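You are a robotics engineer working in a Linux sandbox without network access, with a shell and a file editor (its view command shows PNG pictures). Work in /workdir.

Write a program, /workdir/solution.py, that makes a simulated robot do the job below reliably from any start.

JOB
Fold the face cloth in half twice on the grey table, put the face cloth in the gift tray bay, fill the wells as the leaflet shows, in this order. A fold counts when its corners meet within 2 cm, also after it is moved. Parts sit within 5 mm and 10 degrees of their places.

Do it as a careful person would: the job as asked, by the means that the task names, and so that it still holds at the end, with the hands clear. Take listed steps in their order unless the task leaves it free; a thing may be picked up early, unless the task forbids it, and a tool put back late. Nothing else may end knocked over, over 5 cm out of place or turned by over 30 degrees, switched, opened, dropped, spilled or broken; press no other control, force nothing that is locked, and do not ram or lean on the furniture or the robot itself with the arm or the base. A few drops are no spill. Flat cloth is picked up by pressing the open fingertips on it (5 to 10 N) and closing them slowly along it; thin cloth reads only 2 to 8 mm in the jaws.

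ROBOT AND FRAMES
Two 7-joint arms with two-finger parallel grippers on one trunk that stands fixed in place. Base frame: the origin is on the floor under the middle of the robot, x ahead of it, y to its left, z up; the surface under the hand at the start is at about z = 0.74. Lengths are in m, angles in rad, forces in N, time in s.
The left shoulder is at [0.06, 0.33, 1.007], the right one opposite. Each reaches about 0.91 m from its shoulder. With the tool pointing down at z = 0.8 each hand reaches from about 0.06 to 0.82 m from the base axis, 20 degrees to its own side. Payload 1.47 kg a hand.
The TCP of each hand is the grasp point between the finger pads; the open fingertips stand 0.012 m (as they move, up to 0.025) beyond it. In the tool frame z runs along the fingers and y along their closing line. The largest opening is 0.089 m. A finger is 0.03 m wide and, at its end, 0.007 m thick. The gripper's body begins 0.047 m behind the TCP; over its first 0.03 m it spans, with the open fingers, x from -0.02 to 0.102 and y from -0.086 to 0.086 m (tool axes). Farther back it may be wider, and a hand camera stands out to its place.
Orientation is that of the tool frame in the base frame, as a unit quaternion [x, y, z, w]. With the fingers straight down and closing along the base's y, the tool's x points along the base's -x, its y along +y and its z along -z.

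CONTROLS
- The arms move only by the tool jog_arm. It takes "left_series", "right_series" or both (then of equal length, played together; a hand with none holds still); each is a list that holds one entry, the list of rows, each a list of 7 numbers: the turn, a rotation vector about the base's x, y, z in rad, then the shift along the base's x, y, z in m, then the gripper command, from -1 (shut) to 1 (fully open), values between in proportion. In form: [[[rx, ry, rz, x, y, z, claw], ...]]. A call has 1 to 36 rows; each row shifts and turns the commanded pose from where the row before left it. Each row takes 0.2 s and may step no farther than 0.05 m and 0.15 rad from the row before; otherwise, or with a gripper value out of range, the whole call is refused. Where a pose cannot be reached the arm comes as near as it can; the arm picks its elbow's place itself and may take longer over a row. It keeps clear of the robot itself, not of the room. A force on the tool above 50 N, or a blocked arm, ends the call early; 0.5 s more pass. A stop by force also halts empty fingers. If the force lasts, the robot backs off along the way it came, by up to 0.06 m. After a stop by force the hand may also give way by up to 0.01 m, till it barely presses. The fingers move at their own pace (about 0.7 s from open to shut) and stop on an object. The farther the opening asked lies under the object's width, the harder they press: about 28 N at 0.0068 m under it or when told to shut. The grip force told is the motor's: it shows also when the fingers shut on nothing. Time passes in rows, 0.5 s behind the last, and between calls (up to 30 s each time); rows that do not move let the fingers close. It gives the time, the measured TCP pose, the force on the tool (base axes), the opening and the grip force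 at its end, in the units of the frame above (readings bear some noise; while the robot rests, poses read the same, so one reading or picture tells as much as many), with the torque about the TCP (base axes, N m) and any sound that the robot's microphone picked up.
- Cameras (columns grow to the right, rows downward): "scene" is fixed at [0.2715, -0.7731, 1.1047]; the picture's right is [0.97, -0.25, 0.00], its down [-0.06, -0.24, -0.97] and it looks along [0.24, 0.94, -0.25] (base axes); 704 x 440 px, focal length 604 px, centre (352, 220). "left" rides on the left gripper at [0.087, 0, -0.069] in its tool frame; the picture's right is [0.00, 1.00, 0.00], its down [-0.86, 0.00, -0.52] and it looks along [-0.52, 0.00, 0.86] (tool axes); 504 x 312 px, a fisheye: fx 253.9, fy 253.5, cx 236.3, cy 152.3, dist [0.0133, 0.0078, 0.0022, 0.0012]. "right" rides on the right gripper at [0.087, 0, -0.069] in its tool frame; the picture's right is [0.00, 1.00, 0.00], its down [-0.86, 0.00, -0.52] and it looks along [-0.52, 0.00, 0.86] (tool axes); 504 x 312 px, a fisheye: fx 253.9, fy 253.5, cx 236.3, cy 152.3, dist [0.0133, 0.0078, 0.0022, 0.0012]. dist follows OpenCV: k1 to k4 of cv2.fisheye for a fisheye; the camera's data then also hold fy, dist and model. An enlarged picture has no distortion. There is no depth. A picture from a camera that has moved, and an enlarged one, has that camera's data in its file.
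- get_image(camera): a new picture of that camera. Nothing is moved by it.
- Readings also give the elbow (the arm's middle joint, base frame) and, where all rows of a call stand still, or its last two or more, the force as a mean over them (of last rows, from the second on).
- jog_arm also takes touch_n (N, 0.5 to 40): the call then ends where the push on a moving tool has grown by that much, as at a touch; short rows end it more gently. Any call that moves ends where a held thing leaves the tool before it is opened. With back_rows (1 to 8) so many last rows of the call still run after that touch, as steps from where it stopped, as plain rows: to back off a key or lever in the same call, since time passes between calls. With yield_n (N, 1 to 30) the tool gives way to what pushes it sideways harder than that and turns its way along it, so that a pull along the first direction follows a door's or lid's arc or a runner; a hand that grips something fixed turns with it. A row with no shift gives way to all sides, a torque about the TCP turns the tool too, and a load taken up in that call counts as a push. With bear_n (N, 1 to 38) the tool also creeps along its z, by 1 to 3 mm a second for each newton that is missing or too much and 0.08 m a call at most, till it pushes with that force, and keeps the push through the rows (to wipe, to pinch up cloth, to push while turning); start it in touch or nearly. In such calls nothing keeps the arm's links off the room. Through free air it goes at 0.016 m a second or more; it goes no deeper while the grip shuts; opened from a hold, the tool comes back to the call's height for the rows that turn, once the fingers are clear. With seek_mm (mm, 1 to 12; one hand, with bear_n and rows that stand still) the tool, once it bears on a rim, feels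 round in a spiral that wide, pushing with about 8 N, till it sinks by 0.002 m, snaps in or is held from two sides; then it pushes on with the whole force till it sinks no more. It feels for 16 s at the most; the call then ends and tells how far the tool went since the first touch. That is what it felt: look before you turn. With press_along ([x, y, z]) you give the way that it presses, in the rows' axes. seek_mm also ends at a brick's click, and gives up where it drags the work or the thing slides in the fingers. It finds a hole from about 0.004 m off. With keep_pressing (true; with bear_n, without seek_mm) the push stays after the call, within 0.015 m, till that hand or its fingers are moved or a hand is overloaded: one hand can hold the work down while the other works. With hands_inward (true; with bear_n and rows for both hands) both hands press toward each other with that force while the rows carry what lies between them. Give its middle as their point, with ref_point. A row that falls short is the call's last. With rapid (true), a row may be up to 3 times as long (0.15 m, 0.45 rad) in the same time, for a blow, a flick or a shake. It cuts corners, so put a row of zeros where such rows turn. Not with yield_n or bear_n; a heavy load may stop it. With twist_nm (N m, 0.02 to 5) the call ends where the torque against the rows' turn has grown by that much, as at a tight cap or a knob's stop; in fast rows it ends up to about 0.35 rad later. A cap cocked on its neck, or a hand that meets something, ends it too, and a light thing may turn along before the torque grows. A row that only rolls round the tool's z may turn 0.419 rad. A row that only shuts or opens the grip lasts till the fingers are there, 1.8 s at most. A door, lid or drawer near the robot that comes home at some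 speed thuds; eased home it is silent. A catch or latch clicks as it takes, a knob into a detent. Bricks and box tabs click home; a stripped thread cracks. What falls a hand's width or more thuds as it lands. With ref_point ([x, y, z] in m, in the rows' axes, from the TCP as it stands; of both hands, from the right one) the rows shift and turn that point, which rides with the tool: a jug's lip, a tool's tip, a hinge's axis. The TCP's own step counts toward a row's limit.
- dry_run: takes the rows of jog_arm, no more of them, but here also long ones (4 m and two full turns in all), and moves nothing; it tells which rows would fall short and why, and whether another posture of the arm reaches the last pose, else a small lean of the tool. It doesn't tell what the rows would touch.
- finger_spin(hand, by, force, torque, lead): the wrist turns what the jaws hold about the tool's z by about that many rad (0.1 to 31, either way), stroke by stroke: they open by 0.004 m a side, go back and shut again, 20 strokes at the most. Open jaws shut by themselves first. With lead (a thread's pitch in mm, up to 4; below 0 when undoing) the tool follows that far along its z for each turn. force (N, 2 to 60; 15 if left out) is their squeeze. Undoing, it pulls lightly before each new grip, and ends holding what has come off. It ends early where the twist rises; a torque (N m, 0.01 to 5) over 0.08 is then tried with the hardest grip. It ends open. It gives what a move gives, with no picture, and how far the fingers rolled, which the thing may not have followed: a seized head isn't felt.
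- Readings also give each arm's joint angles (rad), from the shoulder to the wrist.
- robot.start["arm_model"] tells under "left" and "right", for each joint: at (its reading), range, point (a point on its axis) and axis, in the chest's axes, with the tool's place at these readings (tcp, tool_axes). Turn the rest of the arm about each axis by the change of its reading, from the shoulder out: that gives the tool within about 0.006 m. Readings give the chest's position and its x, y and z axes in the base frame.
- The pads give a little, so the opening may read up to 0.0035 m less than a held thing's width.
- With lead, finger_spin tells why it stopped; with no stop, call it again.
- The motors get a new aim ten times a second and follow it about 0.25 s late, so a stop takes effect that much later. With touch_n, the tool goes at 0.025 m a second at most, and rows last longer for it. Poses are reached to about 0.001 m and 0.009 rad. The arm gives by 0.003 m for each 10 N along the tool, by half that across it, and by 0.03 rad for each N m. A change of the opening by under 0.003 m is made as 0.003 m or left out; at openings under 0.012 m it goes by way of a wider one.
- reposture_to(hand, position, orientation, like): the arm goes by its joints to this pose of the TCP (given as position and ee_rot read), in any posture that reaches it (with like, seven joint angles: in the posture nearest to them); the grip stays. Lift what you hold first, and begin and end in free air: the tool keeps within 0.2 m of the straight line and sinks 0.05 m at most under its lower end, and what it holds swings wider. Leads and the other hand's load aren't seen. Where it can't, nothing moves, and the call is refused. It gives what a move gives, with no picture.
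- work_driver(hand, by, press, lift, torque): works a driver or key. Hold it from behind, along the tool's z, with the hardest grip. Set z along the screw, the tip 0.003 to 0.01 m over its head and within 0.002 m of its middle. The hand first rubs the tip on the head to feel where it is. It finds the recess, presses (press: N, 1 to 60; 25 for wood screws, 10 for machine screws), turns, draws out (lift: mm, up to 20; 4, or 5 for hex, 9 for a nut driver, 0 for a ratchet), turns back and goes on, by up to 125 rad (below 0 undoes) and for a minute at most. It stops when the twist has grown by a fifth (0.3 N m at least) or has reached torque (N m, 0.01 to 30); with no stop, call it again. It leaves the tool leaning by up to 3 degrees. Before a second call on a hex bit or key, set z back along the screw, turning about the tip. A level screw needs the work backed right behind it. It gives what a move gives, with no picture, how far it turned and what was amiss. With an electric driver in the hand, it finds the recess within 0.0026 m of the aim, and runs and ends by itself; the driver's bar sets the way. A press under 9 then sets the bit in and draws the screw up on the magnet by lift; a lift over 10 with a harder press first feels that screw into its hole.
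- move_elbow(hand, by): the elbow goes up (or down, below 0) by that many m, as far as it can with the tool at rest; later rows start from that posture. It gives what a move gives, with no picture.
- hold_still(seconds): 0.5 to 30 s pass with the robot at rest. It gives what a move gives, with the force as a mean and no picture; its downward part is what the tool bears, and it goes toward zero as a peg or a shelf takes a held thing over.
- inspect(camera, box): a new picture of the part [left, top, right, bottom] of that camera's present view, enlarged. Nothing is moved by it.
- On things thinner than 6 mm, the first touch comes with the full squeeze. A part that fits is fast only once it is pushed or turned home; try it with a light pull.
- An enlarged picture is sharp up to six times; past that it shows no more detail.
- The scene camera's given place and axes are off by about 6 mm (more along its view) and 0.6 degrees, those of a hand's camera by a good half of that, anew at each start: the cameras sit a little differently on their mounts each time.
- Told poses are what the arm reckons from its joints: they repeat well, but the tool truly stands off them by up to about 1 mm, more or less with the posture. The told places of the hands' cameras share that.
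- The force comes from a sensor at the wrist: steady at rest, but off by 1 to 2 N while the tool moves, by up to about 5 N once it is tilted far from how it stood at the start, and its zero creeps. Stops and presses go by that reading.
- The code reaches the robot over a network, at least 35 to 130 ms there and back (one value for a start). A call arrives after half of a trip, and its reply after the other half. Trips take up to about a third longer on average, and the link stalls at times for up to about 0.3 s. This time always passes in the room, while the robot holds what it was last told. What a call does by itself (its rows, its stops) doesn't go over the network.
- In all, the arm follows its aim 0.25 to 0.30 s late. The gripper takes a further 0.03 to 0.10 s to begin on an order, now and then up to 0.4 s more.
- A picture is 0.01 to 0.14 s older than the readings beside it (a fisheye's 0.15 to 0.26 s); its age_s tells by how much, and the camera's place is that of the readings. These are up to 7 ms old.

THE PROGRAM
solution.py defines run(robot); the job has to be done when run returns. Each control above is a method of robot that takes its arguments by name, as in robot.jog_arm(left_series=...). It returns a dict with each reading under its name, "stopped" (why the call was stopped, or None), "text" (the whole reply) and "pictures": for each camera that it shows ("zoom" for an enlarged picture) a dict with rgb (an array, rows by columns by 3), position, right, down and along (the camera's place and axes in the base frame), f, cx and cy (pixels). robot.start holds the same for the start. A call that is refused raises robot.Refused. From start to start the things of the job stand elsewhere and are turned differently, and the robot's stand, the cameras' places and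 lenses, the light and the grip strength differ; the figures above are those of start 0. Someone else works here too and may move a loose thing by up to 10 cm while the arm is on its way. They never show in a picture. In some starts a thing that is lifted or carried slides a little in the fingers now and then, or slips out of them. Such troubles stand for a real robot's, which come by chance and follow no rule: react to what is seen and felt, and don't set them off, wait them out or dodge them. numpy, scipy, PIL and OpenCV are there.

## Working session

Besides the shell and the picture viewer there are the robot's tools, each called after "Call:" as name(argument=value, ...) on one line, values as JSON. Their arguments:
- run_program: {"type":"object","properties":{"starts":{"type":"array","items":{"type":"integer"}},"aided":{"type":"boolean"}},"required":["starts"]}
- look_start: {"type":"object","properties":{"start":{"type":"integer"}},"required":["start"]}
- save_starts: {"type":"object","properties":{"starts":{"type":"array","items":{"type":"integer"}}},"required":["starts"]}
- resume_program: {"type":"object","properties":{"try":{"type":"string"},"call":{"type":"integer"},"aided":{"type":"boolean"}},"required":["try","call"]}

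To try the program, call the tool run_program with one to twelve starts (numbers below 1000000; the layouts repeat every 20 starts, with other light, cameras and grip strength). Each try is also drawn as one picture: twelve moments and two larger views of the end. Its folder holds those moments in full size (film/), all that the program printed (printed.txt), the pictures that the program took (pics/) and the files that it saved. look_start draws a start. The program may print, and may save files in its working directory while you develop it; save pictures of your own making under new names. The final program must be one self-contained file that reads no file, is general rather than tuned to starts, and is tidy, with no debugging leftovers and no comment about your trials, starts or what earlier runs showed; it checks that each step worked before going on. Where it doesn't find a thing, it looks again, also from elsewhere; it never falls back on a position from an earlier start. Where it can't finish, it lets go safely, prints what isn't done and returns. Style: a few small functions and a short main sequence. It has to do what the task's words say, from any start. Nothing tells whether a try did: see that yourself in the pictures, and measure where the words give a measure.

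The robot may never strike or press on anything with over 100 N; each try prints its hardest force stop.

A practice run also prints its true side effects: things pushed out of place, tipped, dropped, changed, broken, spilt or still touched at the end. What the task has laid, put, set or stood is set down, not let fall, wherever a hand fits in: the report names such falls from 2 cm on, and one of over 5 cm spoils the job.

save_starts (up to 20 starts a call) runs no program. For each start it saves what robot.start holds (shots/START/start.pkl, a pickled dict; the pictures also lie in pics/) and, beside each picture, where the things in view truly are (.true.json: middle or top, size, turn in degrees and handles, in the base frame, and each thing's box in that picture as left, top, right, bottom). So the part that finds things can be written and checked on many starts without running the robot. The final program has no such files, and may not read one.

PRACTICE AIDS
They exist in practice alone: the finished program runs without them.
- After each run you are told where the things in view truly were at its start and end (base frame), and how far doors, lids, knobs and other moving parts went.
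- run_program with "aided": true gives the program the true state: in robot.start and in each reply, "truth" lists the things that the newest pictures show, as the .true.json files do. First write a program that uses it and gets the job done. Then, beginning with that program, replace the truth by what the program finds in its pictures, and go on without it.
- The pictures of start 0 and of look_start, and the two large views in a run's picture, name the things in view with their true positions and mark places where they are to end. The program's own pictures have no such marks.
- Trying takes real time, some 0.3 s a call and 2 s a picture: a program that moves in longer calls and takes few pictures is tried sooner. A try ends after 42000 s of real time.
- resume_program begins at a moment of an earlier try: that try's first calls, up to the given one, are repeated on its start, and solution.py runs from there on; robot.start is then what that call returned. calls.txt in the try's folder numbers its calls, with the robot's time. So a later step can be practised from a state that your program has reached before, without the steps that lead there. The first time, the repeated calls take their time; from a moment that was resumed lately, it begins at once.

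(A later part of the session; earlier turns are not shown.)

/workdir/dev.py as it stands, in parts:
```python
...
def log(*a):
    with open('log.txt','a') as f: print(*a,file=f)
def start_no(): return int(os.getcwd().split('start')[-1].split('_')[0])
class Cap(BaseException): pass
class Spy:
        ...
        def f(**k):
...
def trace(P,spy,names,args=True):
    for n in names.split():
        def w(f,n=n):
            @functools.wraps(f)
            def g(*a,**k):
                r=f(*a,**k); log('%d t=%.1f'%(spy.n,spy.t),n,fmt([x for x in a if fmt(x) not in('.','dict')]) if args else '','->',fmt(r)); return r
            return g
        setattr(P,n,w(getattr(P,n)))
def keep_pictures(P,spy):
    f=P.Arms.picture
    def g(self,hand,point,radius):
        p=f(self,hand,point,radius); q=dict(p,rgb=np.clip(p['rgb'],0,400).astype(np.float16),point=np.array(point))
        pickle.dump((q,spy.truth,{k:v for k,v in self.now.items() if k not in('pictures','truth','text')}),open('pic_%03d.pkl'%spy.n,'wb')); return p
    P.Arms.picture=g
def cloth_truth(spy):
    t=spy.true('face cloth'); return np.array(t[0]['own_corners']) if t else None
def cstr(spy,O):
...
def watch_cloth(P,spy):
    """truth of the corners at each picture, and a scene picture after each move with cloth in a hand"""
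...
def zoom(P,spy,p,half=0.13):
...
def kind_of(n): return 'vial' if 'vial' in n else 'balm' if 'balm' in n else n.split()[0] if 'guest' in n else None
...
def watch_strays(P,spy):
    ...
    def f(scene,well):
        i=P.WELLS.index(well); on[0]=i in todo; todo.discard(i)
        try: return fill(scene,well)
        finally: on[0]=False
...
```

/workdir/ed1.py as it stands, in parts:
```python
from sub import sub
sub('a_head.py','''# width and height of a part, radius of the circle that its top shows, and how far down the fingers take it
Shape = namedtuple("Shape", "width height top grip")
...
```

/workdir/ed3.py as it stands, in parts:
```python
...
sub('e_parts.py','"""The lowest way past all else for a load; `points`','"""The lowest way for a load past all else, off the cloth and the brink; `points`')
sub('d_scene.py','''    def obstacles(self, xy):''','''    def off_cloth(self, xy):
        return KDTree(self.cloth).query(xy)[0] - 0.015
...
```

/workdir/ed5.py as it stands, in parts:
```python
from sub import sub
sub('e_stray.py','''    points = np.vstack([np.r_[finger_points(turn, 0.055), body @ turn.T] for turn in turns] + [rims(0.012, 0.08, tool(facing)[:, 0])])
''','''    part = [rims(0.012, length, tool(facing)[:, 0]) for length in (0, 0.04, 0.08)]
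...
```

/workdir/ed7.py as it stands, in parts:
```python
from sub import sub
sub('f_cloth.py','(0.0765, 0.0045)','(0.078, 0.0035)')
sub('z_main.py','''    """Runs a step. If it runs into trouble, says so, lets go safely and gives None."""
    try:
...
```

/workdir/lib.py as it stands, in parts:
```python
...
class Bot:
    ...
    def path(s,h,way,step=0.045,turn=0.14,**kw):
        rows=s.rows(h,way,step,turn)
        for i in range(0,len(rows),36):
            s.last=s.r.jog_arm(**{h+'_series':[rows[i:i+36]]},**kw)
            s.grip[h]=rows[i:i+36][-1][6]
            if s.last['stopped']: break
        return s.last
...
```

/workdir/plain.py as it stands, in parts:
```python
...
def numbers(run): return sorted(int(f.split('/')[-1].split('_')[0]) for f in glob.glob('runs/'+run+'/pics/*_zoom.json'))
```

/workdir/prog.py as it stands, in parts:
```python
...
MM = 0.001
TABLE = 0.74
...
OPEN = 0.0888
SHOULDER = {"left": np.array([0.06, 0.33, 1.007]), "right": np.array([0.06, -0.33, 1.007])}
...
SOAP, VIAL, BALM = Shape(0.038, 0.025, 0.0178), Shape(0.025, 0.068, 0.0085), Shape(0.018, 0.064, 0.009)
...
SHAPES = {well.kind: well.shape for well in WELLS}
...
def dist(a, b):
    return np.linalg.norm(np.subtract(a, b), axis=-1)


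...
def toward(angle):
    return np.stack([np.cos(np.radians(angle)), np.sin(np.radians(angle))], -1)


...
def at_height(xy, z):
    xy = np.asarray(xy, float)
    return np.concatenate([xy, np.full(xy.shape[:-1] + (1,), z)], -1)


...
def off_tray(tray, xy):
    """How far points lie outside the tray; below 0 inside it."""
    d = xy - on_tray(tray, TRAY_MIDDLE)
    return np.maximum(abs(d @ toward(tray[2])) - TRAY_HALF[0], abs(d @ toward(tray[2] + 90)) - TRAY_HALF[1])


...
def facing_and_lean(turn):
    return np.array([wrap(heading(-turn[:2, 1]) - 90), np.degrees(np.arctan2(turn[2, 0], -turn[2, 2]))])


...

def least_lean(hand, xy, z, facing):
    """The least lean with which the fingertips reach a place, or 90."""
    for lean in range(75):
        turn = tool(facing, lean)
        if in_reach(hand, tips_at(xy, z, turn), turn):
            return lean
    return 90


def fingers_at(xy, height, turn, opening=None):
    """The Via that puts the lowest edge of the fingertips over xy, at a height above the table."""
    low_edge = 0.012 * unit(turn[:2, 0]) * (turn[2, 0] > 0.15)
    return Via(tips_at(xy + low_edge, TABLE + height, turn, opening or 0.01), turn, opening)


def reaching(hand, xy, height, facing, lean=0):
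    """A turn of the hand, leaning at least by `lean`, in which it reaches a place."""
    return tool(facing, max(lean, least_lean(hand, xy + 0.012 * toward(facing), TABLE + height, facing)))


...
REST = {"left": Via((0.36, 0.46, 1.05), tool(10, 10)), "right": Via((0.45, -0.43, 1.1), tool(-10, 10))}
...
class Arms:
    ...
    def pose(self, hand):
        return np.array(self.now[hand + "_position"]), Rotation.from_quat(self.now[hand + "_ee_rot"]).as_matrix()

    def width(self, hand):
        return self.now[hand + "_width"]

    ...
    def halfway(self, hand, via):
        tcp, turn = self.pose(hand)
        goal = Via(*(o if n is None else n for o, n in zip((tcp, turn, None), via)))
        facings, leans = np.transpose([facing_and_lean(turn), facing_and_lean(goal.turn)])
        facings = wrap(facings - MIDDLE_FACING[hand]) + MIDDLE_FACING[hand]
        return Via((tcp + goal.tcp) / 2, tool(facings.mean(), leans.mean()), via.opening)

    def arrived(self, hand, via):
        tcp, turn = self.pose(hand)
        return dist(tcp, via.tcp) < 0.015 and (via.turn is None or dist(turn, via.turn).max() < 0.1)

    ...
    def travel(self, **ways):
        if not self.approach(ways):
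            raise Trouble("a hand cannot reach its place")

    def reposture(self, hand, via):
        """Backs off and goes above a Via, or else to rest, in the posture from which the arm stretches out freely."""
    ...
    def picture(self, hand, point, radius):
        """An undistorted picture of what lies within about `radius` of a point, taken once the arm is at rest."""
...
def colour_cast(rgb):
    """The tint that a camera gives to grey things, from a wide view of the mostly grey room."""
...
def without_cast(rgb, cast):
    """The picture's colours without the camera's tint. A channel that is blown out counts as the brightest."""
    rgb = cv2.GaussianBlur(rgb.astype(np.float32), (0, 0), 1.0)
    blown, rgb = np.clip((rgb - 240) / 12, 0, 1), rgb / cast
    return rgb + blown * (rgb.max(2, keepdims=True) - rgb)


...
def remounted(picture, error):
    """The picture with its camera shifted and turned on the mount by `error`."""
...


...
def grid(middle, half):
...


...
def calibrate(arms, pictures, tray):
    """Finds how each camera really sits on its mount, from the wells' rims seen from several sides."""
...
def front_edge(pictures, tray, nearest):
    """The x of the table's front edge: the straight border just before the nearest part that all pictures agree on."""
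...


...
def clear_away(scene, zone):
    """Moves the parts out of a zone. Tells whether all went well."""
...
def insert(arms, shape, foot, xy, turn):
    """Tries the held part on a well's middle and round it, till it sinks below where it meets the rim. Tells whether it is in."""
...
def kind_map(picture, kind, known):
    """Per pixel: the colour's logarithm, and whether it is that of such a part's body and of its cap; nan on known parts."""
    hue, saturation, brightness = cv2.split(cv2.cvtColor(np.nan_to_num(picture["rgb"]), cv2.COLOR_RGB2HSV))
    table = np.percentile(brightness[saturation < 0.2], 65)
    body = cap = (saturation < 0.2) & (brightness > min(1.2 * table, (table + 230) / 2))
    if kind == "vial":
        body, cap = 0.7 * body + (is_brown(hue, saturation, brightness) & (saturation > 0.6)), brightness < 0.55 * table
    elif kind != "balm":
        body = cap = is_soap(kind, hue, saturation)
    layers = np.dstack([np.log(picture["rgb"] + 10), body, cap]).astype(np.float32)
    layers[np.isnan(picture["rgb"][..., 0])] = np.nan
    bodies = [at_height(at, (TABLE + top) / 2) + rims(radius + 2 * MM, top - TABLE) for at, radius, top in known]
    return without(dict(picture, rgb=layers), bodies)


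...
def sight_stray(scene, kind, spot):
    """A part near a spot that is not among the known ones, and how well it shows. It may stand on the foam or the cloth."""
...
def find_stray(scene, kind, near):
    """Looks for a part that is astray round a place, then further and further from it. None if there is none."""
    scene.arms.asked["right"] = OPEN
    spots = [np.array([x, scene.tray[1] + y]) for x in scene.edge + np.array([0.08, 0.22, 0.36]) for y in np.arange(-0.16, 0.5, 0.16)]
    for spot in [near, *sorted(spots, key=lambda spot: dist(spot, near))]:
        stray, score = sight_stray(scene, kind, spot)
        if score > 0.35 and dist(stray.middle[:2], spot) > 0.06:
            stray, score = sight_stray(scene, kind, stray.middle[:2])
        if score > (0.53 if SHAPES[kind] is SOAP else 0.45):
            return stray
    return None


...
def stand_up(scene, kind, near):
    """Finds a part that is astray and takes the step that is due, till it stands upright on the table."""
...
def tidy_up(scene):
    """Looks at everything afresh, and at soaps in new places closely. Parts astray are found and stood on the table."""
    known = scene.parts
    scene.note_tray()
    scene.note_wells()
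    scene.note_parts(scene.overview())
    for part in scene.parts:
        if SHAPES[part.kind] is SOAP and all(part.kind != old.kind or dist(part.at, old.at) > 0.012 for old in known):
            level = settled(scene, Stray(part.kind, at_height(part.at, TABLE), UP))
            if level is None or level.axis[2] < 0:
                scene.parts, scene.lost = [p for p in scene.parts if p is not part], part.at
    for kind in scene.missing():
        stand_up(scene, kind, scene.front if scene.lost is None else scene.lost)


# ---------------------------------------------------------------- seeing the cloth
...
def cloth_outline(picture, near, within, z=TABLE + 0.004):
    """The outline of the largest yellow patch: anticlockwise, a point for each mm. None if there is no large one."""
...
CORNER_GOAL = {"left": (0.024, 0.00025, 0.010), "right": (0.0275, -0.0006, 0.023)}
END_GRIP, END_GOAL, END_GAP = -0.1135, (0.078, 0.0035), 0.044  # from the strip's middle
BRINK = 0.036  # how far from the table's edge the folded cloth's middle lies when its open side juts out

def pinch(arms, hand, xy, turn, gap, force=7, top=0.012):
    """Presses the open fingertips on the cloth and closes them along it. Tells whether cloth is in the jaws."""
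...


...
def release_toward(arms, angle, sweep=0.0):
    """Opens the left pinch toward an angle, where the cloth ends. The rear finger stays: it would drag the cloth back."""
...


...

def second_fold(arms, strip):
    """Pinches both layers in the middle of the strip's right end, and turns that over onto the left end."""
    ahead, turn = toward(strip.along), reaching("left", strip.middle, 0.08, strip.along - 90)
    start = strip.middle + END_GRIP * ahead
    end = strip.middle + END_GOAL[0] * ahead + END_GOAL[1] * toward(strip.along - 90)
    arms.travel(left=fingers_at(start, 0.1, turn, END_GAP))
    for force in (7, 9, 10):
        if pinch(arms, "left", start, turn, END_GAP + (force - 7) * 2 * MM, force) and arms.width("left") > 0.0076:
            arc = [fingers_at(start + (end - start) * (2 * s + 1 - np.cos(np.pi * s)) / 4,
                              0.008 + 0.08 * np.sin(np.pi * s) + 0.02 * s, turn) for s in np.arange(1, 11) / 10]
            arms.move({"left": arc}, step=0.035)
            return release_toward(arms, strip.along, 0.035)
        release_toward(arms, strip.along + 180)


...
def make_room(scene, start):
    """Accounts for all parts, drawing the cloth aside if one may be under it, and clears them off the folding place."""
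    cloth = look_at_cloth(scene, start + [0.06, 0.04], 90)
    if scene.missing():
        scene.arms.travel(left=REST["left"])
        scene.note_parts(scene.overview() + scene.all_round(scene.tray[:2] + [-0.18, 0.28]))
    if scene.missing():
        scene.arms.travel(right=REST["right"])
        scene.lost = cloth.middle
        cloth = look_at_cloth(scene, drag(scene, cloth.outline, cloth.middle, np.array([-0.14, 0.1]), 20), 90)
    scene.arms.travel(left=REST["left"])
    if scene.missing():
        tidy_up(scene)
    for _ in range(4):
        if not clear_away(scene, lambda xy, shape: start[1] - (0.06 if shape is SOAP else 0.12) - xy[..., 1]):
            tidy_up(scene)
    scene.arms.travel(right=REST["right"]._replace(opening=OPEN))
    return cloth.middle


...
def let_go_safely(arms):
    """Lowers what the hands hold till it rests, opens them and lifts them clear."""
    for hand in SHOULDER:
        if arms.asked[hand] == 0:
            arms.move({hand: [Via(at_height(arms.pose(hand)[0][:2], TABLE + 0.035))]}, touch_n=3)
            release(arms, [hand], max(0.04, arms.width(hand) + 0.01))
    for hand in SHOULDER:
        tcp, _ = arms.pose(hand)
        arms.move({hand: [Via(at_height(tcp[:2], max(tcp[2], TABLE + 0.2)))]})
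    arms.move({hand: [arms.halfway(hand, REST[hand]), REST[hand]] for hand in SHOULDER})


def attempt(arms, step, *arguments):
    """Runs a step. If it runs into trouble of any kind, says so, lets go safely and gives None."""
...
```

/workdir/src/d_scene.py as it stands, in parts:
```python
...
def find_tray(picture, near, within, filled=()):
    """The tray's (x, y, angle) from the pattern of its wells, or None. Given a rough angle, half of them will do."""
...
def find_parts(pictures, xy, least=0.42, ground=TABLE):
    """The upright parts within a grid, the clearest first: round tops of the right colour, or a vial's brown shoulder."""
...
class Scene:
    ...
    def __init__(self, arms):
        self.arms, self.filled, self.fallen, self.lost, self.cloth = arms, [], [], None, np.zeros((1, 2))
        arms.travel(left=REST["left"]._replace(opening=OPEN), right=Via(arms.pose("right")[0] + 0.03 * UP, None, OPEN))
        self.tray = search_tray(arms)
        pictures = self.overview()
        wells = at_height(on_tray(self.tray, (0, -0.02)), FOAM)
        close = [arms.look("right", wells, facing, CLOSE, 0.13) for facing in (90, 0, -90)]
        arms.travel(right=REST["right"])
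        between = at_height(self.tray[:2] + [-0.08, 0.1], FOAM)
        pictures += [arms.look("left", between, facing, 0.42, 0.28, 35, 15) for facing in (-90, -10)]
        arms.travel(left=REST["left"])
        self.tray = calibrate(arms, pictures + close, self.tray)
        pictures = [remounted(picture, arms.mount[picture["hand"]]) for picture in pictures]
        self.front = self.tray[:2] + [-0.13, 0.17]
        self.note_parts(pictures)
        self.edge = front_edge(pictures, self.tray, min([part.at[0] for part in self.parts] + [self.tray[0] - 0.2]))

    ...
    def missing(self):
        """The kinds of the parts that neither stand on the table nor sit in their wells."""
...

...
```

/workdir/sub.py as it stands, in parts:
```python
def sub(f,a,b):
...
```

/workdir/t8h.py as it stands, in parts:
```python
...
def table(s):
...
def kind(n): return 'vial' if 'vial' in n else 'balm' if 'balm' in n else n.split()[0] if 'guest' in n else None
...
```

```bash
cd /workdir; python - <<'E'
from sub import sub
sub('e_stray.py','(table + 230) / 2','(table + 255) / 2')
sub('e_stray.py','''    """Looks for a part that is astray round a place, then further and further from it. None if there is none."""
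    scene.arms.asked["right"] = OPEN
    spots = [np.array([x, scene.tray[1] + y]) for x in scene.edge + np.array([0.08, 0.22, 0.36]) for y in np.arange(-0.16, 0.5, 0.16)]
    for spot in [near, *sorted(spots, key=lambda spot: dist(spot, near))]:
        stray, score = sight_stray(scene, kind, spot)
        if score > 0.35 and dist(stray.middle[:2], spot) > 0.06:
            stray, score = sight_stray(scene, kind, stray.middle[:2])
        if score > (0.53 if SHAPES[kind] is SOAP else 0.45):
            return stray
    return None
''','''    """Looks for a part that is astray round a place, then further and further from it. None if there is none in reach."""
    scene.arms.asked["right"] = OPEN
    spots = [np.array([x, scene.tray[1] + y]) for x in scene.edge + np.array([0.08, 0.22, 0.36]) for y in np.arange(-0.16, 0.5, 0.16)]
    for spot in filter(in_range, [near, *sorted(spots, key=lambda spot: dist(spot, near))]):
        stray, score = sight_stray(scene, kind, spot)
        if score > 0.35 and dist(stray.middle[:2], spot) > 0.06 and in_range(stray.middle):
            stray, score = sight_stray(scene, kind, stray.middle[:2])
        if score > (0.53 if SHAPES[kind] is SOAP else 0.45) and in_range(stray.middle):
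            return stray
    return None
''')
sub('a_head.py','''def least_lean(''','''def in_range(xy):
    """Whether the right hand, which moves the parts, can work at a place without lying down on the table."""
    return dist(xy[:2], SHOULDER["right"][:2]) < 0.89


def least_lean(''')
sub('e_stray.py','''    for kind in scene.missing():
        stand_up(scene, kind, scene.front if scene.lost is None else scene.lost)
''','''    for kind in scene.missing():
        unseen = [old.at for old in known if old.kind == kind and all(dist(old.at, p.at) > 0.012 for p in scene.parts)]
        stand_up(scene, kind, [*unseen, scene.lost][0])
''')
sub('d_scene.py','''        self.arms, self.filled, self.fallen, self.lost, self.cloth = arms, [], [], None, np.zeros((1, 2))
''','''        self.arms, self.filled, self.fallen, self.cloth = arms, [], [], np.zeros((1, 2))
''')
sub('d_scene.py','''        self.front = self.tray[:2] + [-0.13, 0.17]
''','''        self.front = self.lost = self.tray[:2] + [-0.13, 0.17]
''')
sub('f_cloth.py','''    if scene.missing():
        tidy_up(scene)
    for _ in range(4):
        if not clear_away(scene, lambda xy, shape: start[1] - (0.06 if shape is SOAP else 0.12) - xy[..., 1]):
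            tidy_up(scene)
''','''    if scene.missing():
        attempt(scene.arms, tidy_up, scene)
    for _ in range(4):
        if not attempt(scene.arms, clear_away, scene, lambda xy, shape: start[1] - (0.06 if shape is SOAP else 0.12) - xy[..., 1]):
            attempt(scene.arms, tidy_up, scene)
''')
sub('z_main.py','''    arms.move({hand: [arms.halfway(hand, REST[hand]), REST[hand]] for hand in SHOULDER})
''','''    for hand, rest in REST.items():
        arms.move({hand: [arms.halfway(hand, rest), rest]})
        if not arms.arrived(hand, rest):
            with suppress(Trouble):
                arms.reposture(hand, rest)
''')
sub('f_cloth.py','''def second_fold(arms, strip):
    """Pinches both layers in the middle of the strip's right end, and turns that over onto the left end."""
    ahead, turn = toward(strip.along), reaching("left", strip.middle, 0.08, strip.along - 90)
    start = strip.middle + END_GRIP * ahead
    end = strip.middle + END_GOAL[0] * ahead + END_GOAL[1] * toward(strip.along - 90)
    arms.travel(left=fingers_at(start, 0.1, turn, END_GAP))
    for force in (7, 9, 10):
        if pinch(arms, "left", start, turn, END_GAP + (force - 7) * 2 * MM, force) and arms.width("left") > 0.0076:
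            arc = [fingers_at(start + (end - start) * (2 * s + 1 - np.cos(np.pi * s)) / 4,
                              0.008 + 0.08 * np.sin(np.pi * s) + 0.02 * s, turn) for s in np.arange(1, 11) / 10]
            arms.move({"left": arc}, step=0.035)
            return release_toward(arms, strip.along, 0.035)
        release_toward(arms, strip.along + 180)
''','''def left_end(arms, strip):
    """How far from the strip's first middle its left end lies now, next to the far corner. A pinch draws it in."""
    axes, expected = toward(np.array([strip.along - 90, strip.along])), strip.length / 2 - 0.017
    corner = strip.middle + [0.04, expected - 0.01] @ axes
    outline = cloth_outline(arms.picture("left", at_height(corner, TABLE), 0.075), corner, 0.06, TABLE + 0.011)
    across, along = axes @ (outline - strip.middle).T if outline is not None else np.zeros((2, 0))
    end = along[(abs(across - 0.042) < 0.017) & (abs(along - expected) < 0.025)]
    return np.median(end) if len(end) > 20 else expected


def turn_over(arms, strip, turn):
    """Carries the pinched right end of the strip over its middle, sights the left end, and lets go on top of that."""
    def arc(end, shares):
        way = (end - END_GRIP) * toward(strip.along) + END_GOAL[1] * toward(strip.along - 90)
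        return {"left": [fingers_at(strip.middle + END_GRIP * toward(strip.along) + way * (2 * s + 1 - np.cos(np.pi * s)) / 4,
                                    0.008 + 0.08 * np.sin(np.pi * s) + 0.02 * s, turn) for s in shares]}

    arms.move(arc(0.074, np.arange(1, 9) / 10), step=0.035)
    shallow = np.clip(0.0105 - arms.width("left"), 0, 0.003)
    arms.move(arc(left_end(arms, strip) - END_GOAL[0] - shallow, (0.9, 1)), step=0.035)
    release_toward(arms, strip.along, 0.035)


def second_fold(arms, strip):
    """Pinches both layers in the middle of the strip's right end, and turns that over onto the left end."""
    start, turn = strip.middle + END_GRIP * toward(strip.along), reaching("left", strip.middle, 0.08, strip.along - 90)
    arms.travel(left=fingers_at(start, 0.1, turn, END_GAP))
    for force in (7, 9, 10):
        if pinch(arms, "left", start, turn, END_GAP + (force - 7) * 2 * MM, force) and arms.width("left") > 0.0076:
            return turn_over(arms, strip, turn)
        release_toward(arms, strip.along + 180)
''')
sub('f_cloth.py','''END_GRIP, END_GOAL, END_GAP = -0.1135, (0.078, 0.0035), 0.044  # from the strip's middle
''','''END_GRIP, END_GAP = -0.1135, 0.044  # from the strip's middle
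END_GOAL = (0.049, 0.0035)  # where the held end is let go: how far short of the one below it, and how far toward the far side
''')
E
sh build.sh; grep -n "lost" prog.py | head -20
cat > solution.py <<'E'
import sys; sys.path.insert(0,'/workdir')
import functools, traceback
import prog as P, dev
from dev import *
from prog import *
def run(robot):
    spy=Spy(robot); s=start_no(); spy.cap=700 if s%20==14 else 420
    keep_pictures(P,spy); watch_cloth(P,spy); watch_strays(P,spy)
    lc=P.look_at_cloth
    def stage(arms,name):
        tcp,turn=arms.pose('left'); zoom(P,spy,tcp,.14); c=cloth_truth(spy)
        if c is None: spy.get_image(camera='left'); c=cloth_truth(spy)
        tip=tcp+turn[:,2]*.0245
        log('  ST',name,spy.n,'w%.1f'%(arms.width('left')*1000),'tip','%d,%d,%d'%tuple(np.rint((tip-[*spy.O,.74])*1000)),'|',' '.join('%d,%d,%d'%tuple(np.rint((q-[*spy.O,.74])*1000)) for q in c) if c is not None else 'none')
    def look(scene,near,along):
        c=lc(scene,near,along); log('%d t=%.0f cloth folds %d rag %d L%d W%d a%d |'%(spy.n,spy.t,c.folds,c.ragged,c.length*1000,c.width*1000,c.along),cstr(spy,spy.O),'edge %.1f'%((scene.edge-spy.O[0])*1000))
        if c.middle[1]<spy.O[1]-.15: raise Cap()
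        return c
    P.look_at_cloth=look
    le=P.left_end
    def left_end(arms,strip):
        e=le(arms,strip); c=cloth_truth(spy); A=toward(np.array([strip.along-90,strip.along]))
        log('  LE',spy.n,'%.1f'%(e*1000),'exp %.1f'%(strip.length*500-17),'w%.1f'%(arms.width('left')*1000),'lean %.0f'%facing_and_lean(arms.pose('left')[1])[1],'none' if c is None else ' '.join('%.1f,%.1f'%tuple(q) for q in (c[:,:2]-strip.middle)@A.T*1000)); return e
    P.left_end=left_end
    trace(P,spy,'shake_out drag take_corners hang first_fold lay_flat second_fold smooth take_open_side make_room',args=False)
    mv=P.Arms.move; where=[None]
    def move(self,ways,*a,**k):
        r=mv(self,ways,*a,**k)
        if where[0] and self.asked['left']==0: stage(self,where[0])
        return r
    P.Arms.move=move
    for n in ('take_open_side','lay_in_bay'):
        def w(f,n=n):
            def g(*a):
                where[0]=n; r=f(*a); where[0]=None; return r
            return g
        setattr(P,n,w(getattr(P,n)))
    try: P.run(spy)
    except Cap: log('CAP')
    except Exception: log(traceback.format_exc())
E
```

```text
504:    """What is known of the table: tray, front edge, cloth, standing and fallen parts, filled wells, and where a part was lost."""
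519:        self.front = self.lost = self.tray[:2] + [-0.13, 0.17]
669:    scene.lost = at
698:    """Moves the held part along a way. Tells whether it is still held; if not, notes where it was lost."""
705:        scene.lost = foot_place(arms, foot)[:2]
825:    scene.lost = xy
1120:                scene.parts, scene.lost = [p for p in scene.parts if p is not part], part.at
1123:        stand_up(scene, kind, [*unseen, scene.lost][0])
1531:        scene.lost = cloth.middle
```

```bash
cd /workdir; cat > t63.py <<'E'
import json,cv2,numpy as np,glob,sys,prog as N, final_035 as O, plain
def load(P,run,n,hand):
    plain.P=P; return plain.pic(run,n,hand)
for d in sorted(glob.glob('runs/03[156]_start*')):
    run=d[5:]; ns=plain.numbers(run); out=[]
    for P in (O,N):
        pics=[load(P,run,n,'right') for n in ns[:4]]
        tray=P.find_tray(pics[0],(0.62,-0.1),.22)
        if tray is None: out.append('no tray'); continue
        xy=P.grid(tray[:2]+[-.13,.17],(.2,.38)); r=[]
        for pp in (pics[1:],pics[1:]+[load(P,run,n,'left') for n in ns[7:9]]):
            k=[p.kind for p in P.find_parts(pp,xy) if P.off_tray(tray,p.at)>0]
            r.append('%d%d%d'%(len(k)-k.count('vial')-k.count('balm'),k.count('vial'),k.count('balm')))
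        out.append('/'.join(r))
    print(run[-3:],*out,end='  |  ')
E
time python t63.py
```

```text
200 623/520 623/521  |  201 623/521 623/521  |  202 621/523 621/523  |  203 623/623 623/623  |  204 620/511 620/512  |  205 623/623 623/623  |  206 622/522 621/522  |  207 623/623 623/623  |  208 613/613 613/613  |  209 620/620 620/620  |  210 623/621 623/621  |  214 622/622 622/622  |  211 622/523 623/523  |  212 623/622 623/622  |  213 623/210 623/210  |  215 620/623 620/623  |  216 520/620 520/620  |  217 623/613 623/613  |  218 622/520 622/520  |  219 112/611 112/612  |  220 623/623 623/623  |  221 623/623 623/623  |  222 520/520 520/520  |  223 621/623 623/623  |  224 610/510 610/510  |  225 521/420 521/420  |  226 520/621 523/622  |  227 623/623 623/623  |  228 621/611 623/611  |  229 622/623 622/623  |  230 623/622 623/622  |  231 623/523 623/523  |  232 622/623 622/623  |  233 623/523 623/523  |  234 622/622 622/622  |  254 622/622 622/622  |  
real	3m1.465s
user	2m32.172s
sys	0m16.888s
```

```bash
cd /workdir; ls runs/038_start229 | head -20 | tr '\n' ' '; ls runs/038_start229/pics | head -30 | tr '\n' ' '; head -c 600 runs/036_start226/calls.txt; cat runs/036_start226/pics/00[1-9]_zoom.json | head -c 700
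```

```text
calls.txt film film.png log.txt pic_004.pkl pic_007.pkl pic_010.pkl pic_013.pkl pic_016.pkl pic_019.pkl pic_022.pkl pic_026.pkl pic_029.pkl pic_033.pkl pic_037.pkl pic_047.pkl pic_058.pkl pic_067.pkl pic_071.pkl pic_076.pkl 000_left.json 000_left.png 000_right.json 000_right.png 000_scene.json 000_scene.png 005_zoom.json 005_zoom.png 008_zoom.json 008_zoom.png 012_zoom.json 012_zoom.png 015_zoom.json 015_zoom.png 019_zoom.json 019_zoom.png 022_zoom.json 022_zoom.png 026_zoom.json 026_zoom.png 031_zoom.json 031_zoom.png 034_zoom.json 034_zoom.png 040_zoom.json 040_zoom.png 045_zoom.json 045_zoom.png 057_zoom.json 057_zoom.png 1 3.3 s jog_arm
2 6.4 s jog_arm
3 7.5 s hold_still
4 7.5 s inspect
5 10.2 s jog_arm
6 11.2 s hold_still
7 11.3 s inspect
8 14.9 s jog_arm
9 15.9 s hold_still
10 15.9 s inspect
11 17.9 s jog_arm
12 19.0 s hold_still
13 19.0 s inspect
14 20.8 s jog_arm
15 21.8 s hold_still
16 21.9 s inspect
17 24.0 s jog_arm
18 25.0 s hold_still
19 25.1 s inspect
20 27.1 s jog_arm
21 28.1 s hold_still
22 28.1 s inspect
23 31.3 s jog_arm
24 34.1 s jog_arm
25 35.2 s hold_still
26 35.2 s inspect
27 37.4 s jog_arm
28 38.4 s hold_still
29 38.4 s inspect
30 41.2 s jog_arm
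31 45.2 s jog_arm
32 46.2 s hold_still
33 46.3{"position": [0.5474, -0.099, 1.1701], "right": [-0.0013, -1.0, -0.001], "down": [-0.9998, 0.0013, 0.0191], "along": [-0.0191, 0.001, -0.9998], "f": 330.9, "cx": 250.3, "cy": 303.2, "age_s": 0.236}{"position": [0.5204, 0.142, 1.1376], "right": [-0.0034, -1.0, 0.0042], "down": [-0.9874, 0.004, 0.1579], "along": [-0.1579, -0.0036, -0.9874], "f": 312.9, "cx": 255.6, "cy": 307.1, "age_s": 0.25}
```

```bash
cd /workdir; cp prog.py prog_041.py; cat > t64.py <<'E'
import json,cv2,numpy as np,glob,sys,pickle,types,prog_041 as N, final_035 as O, plain, dev
for d in sorted(sum([glob.glob('runs/%s_start*'%r) for r in sys.argv[1:]],[])):
    run=d[5:]; ns=plain.numbers(run); fs=sorted(glob.glob(d+'/pic_*.pkl'),key=lambda f:int(f.split('_')[-1][:-4]))[:9]; out=[]
    raw=[pickle.load(open(f,'rb')) for f in fs]
    if [p['hand'] for p,_,_ in raw]!=['right']*7+['left']*2: print(run,'other order'); continue
    T={t['name']:t for _,tr,_ in raw for t in tr if dev.kind_of(t['name'])}
    for P in (O,N):
        cast={h:P.colour_cast(cv2.imread(d+'/pics/000_%s.png'%h)[...,::-1]) for h in('left','right')}; pics=[]
        for (p,_,_),n in zip(raw,ns):
            rgb=P.without_cast(cv2.imread(d+'/pics/%03d_zoom.png'%n)[...,::-1],cast[p['hand']]).astype(np.float32); rgb[np.isnan(p['rgb'])]=np.nan; pics.append(dict(p,rgb=rgb))
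        tray=P.find_tray(pics[0],(0.62,-0.1),.22); arms=types.SimpleNamespace()
        wide=pics[1:4]+pics[7:9]; tray=P.calibrate(arms,wide+pics[4:7],tray); wide=[P.remounted(p,arms.mount[p['hand']]) for p in wide]
        xy=P.grid(tray[:2]+[-.13,.17],(.2,.38)); r=[]
        for pp in (wide,wide[:3]):
            F=[p for p in P.find_parts(pp,xy) if P.off_tray(tray,p.at)>0]
            e=[min([P.dist(t['centre'][:2],p.at) for t in T.values() if dev.kind_of(t['name'])==p.kind]+[1]) for p in F]
            r.append('%d%s'%(sum(x<.006 for x in e),''.join('+'+p.kind[0] for p,x in zip(F,e) if x>=.006)))
        out.append('/'.join(r)+' e%.0f'%((P.front_edge(wide,tray,min(t['centre'][0] for t in T.values()))-tray[0])*1000))
    print(run[-3:],len(T),*out,flush=True)
E
nohup python t64.py 038 033 032 029 > t64.out 2>&1 &
```

```text
(no output)
```

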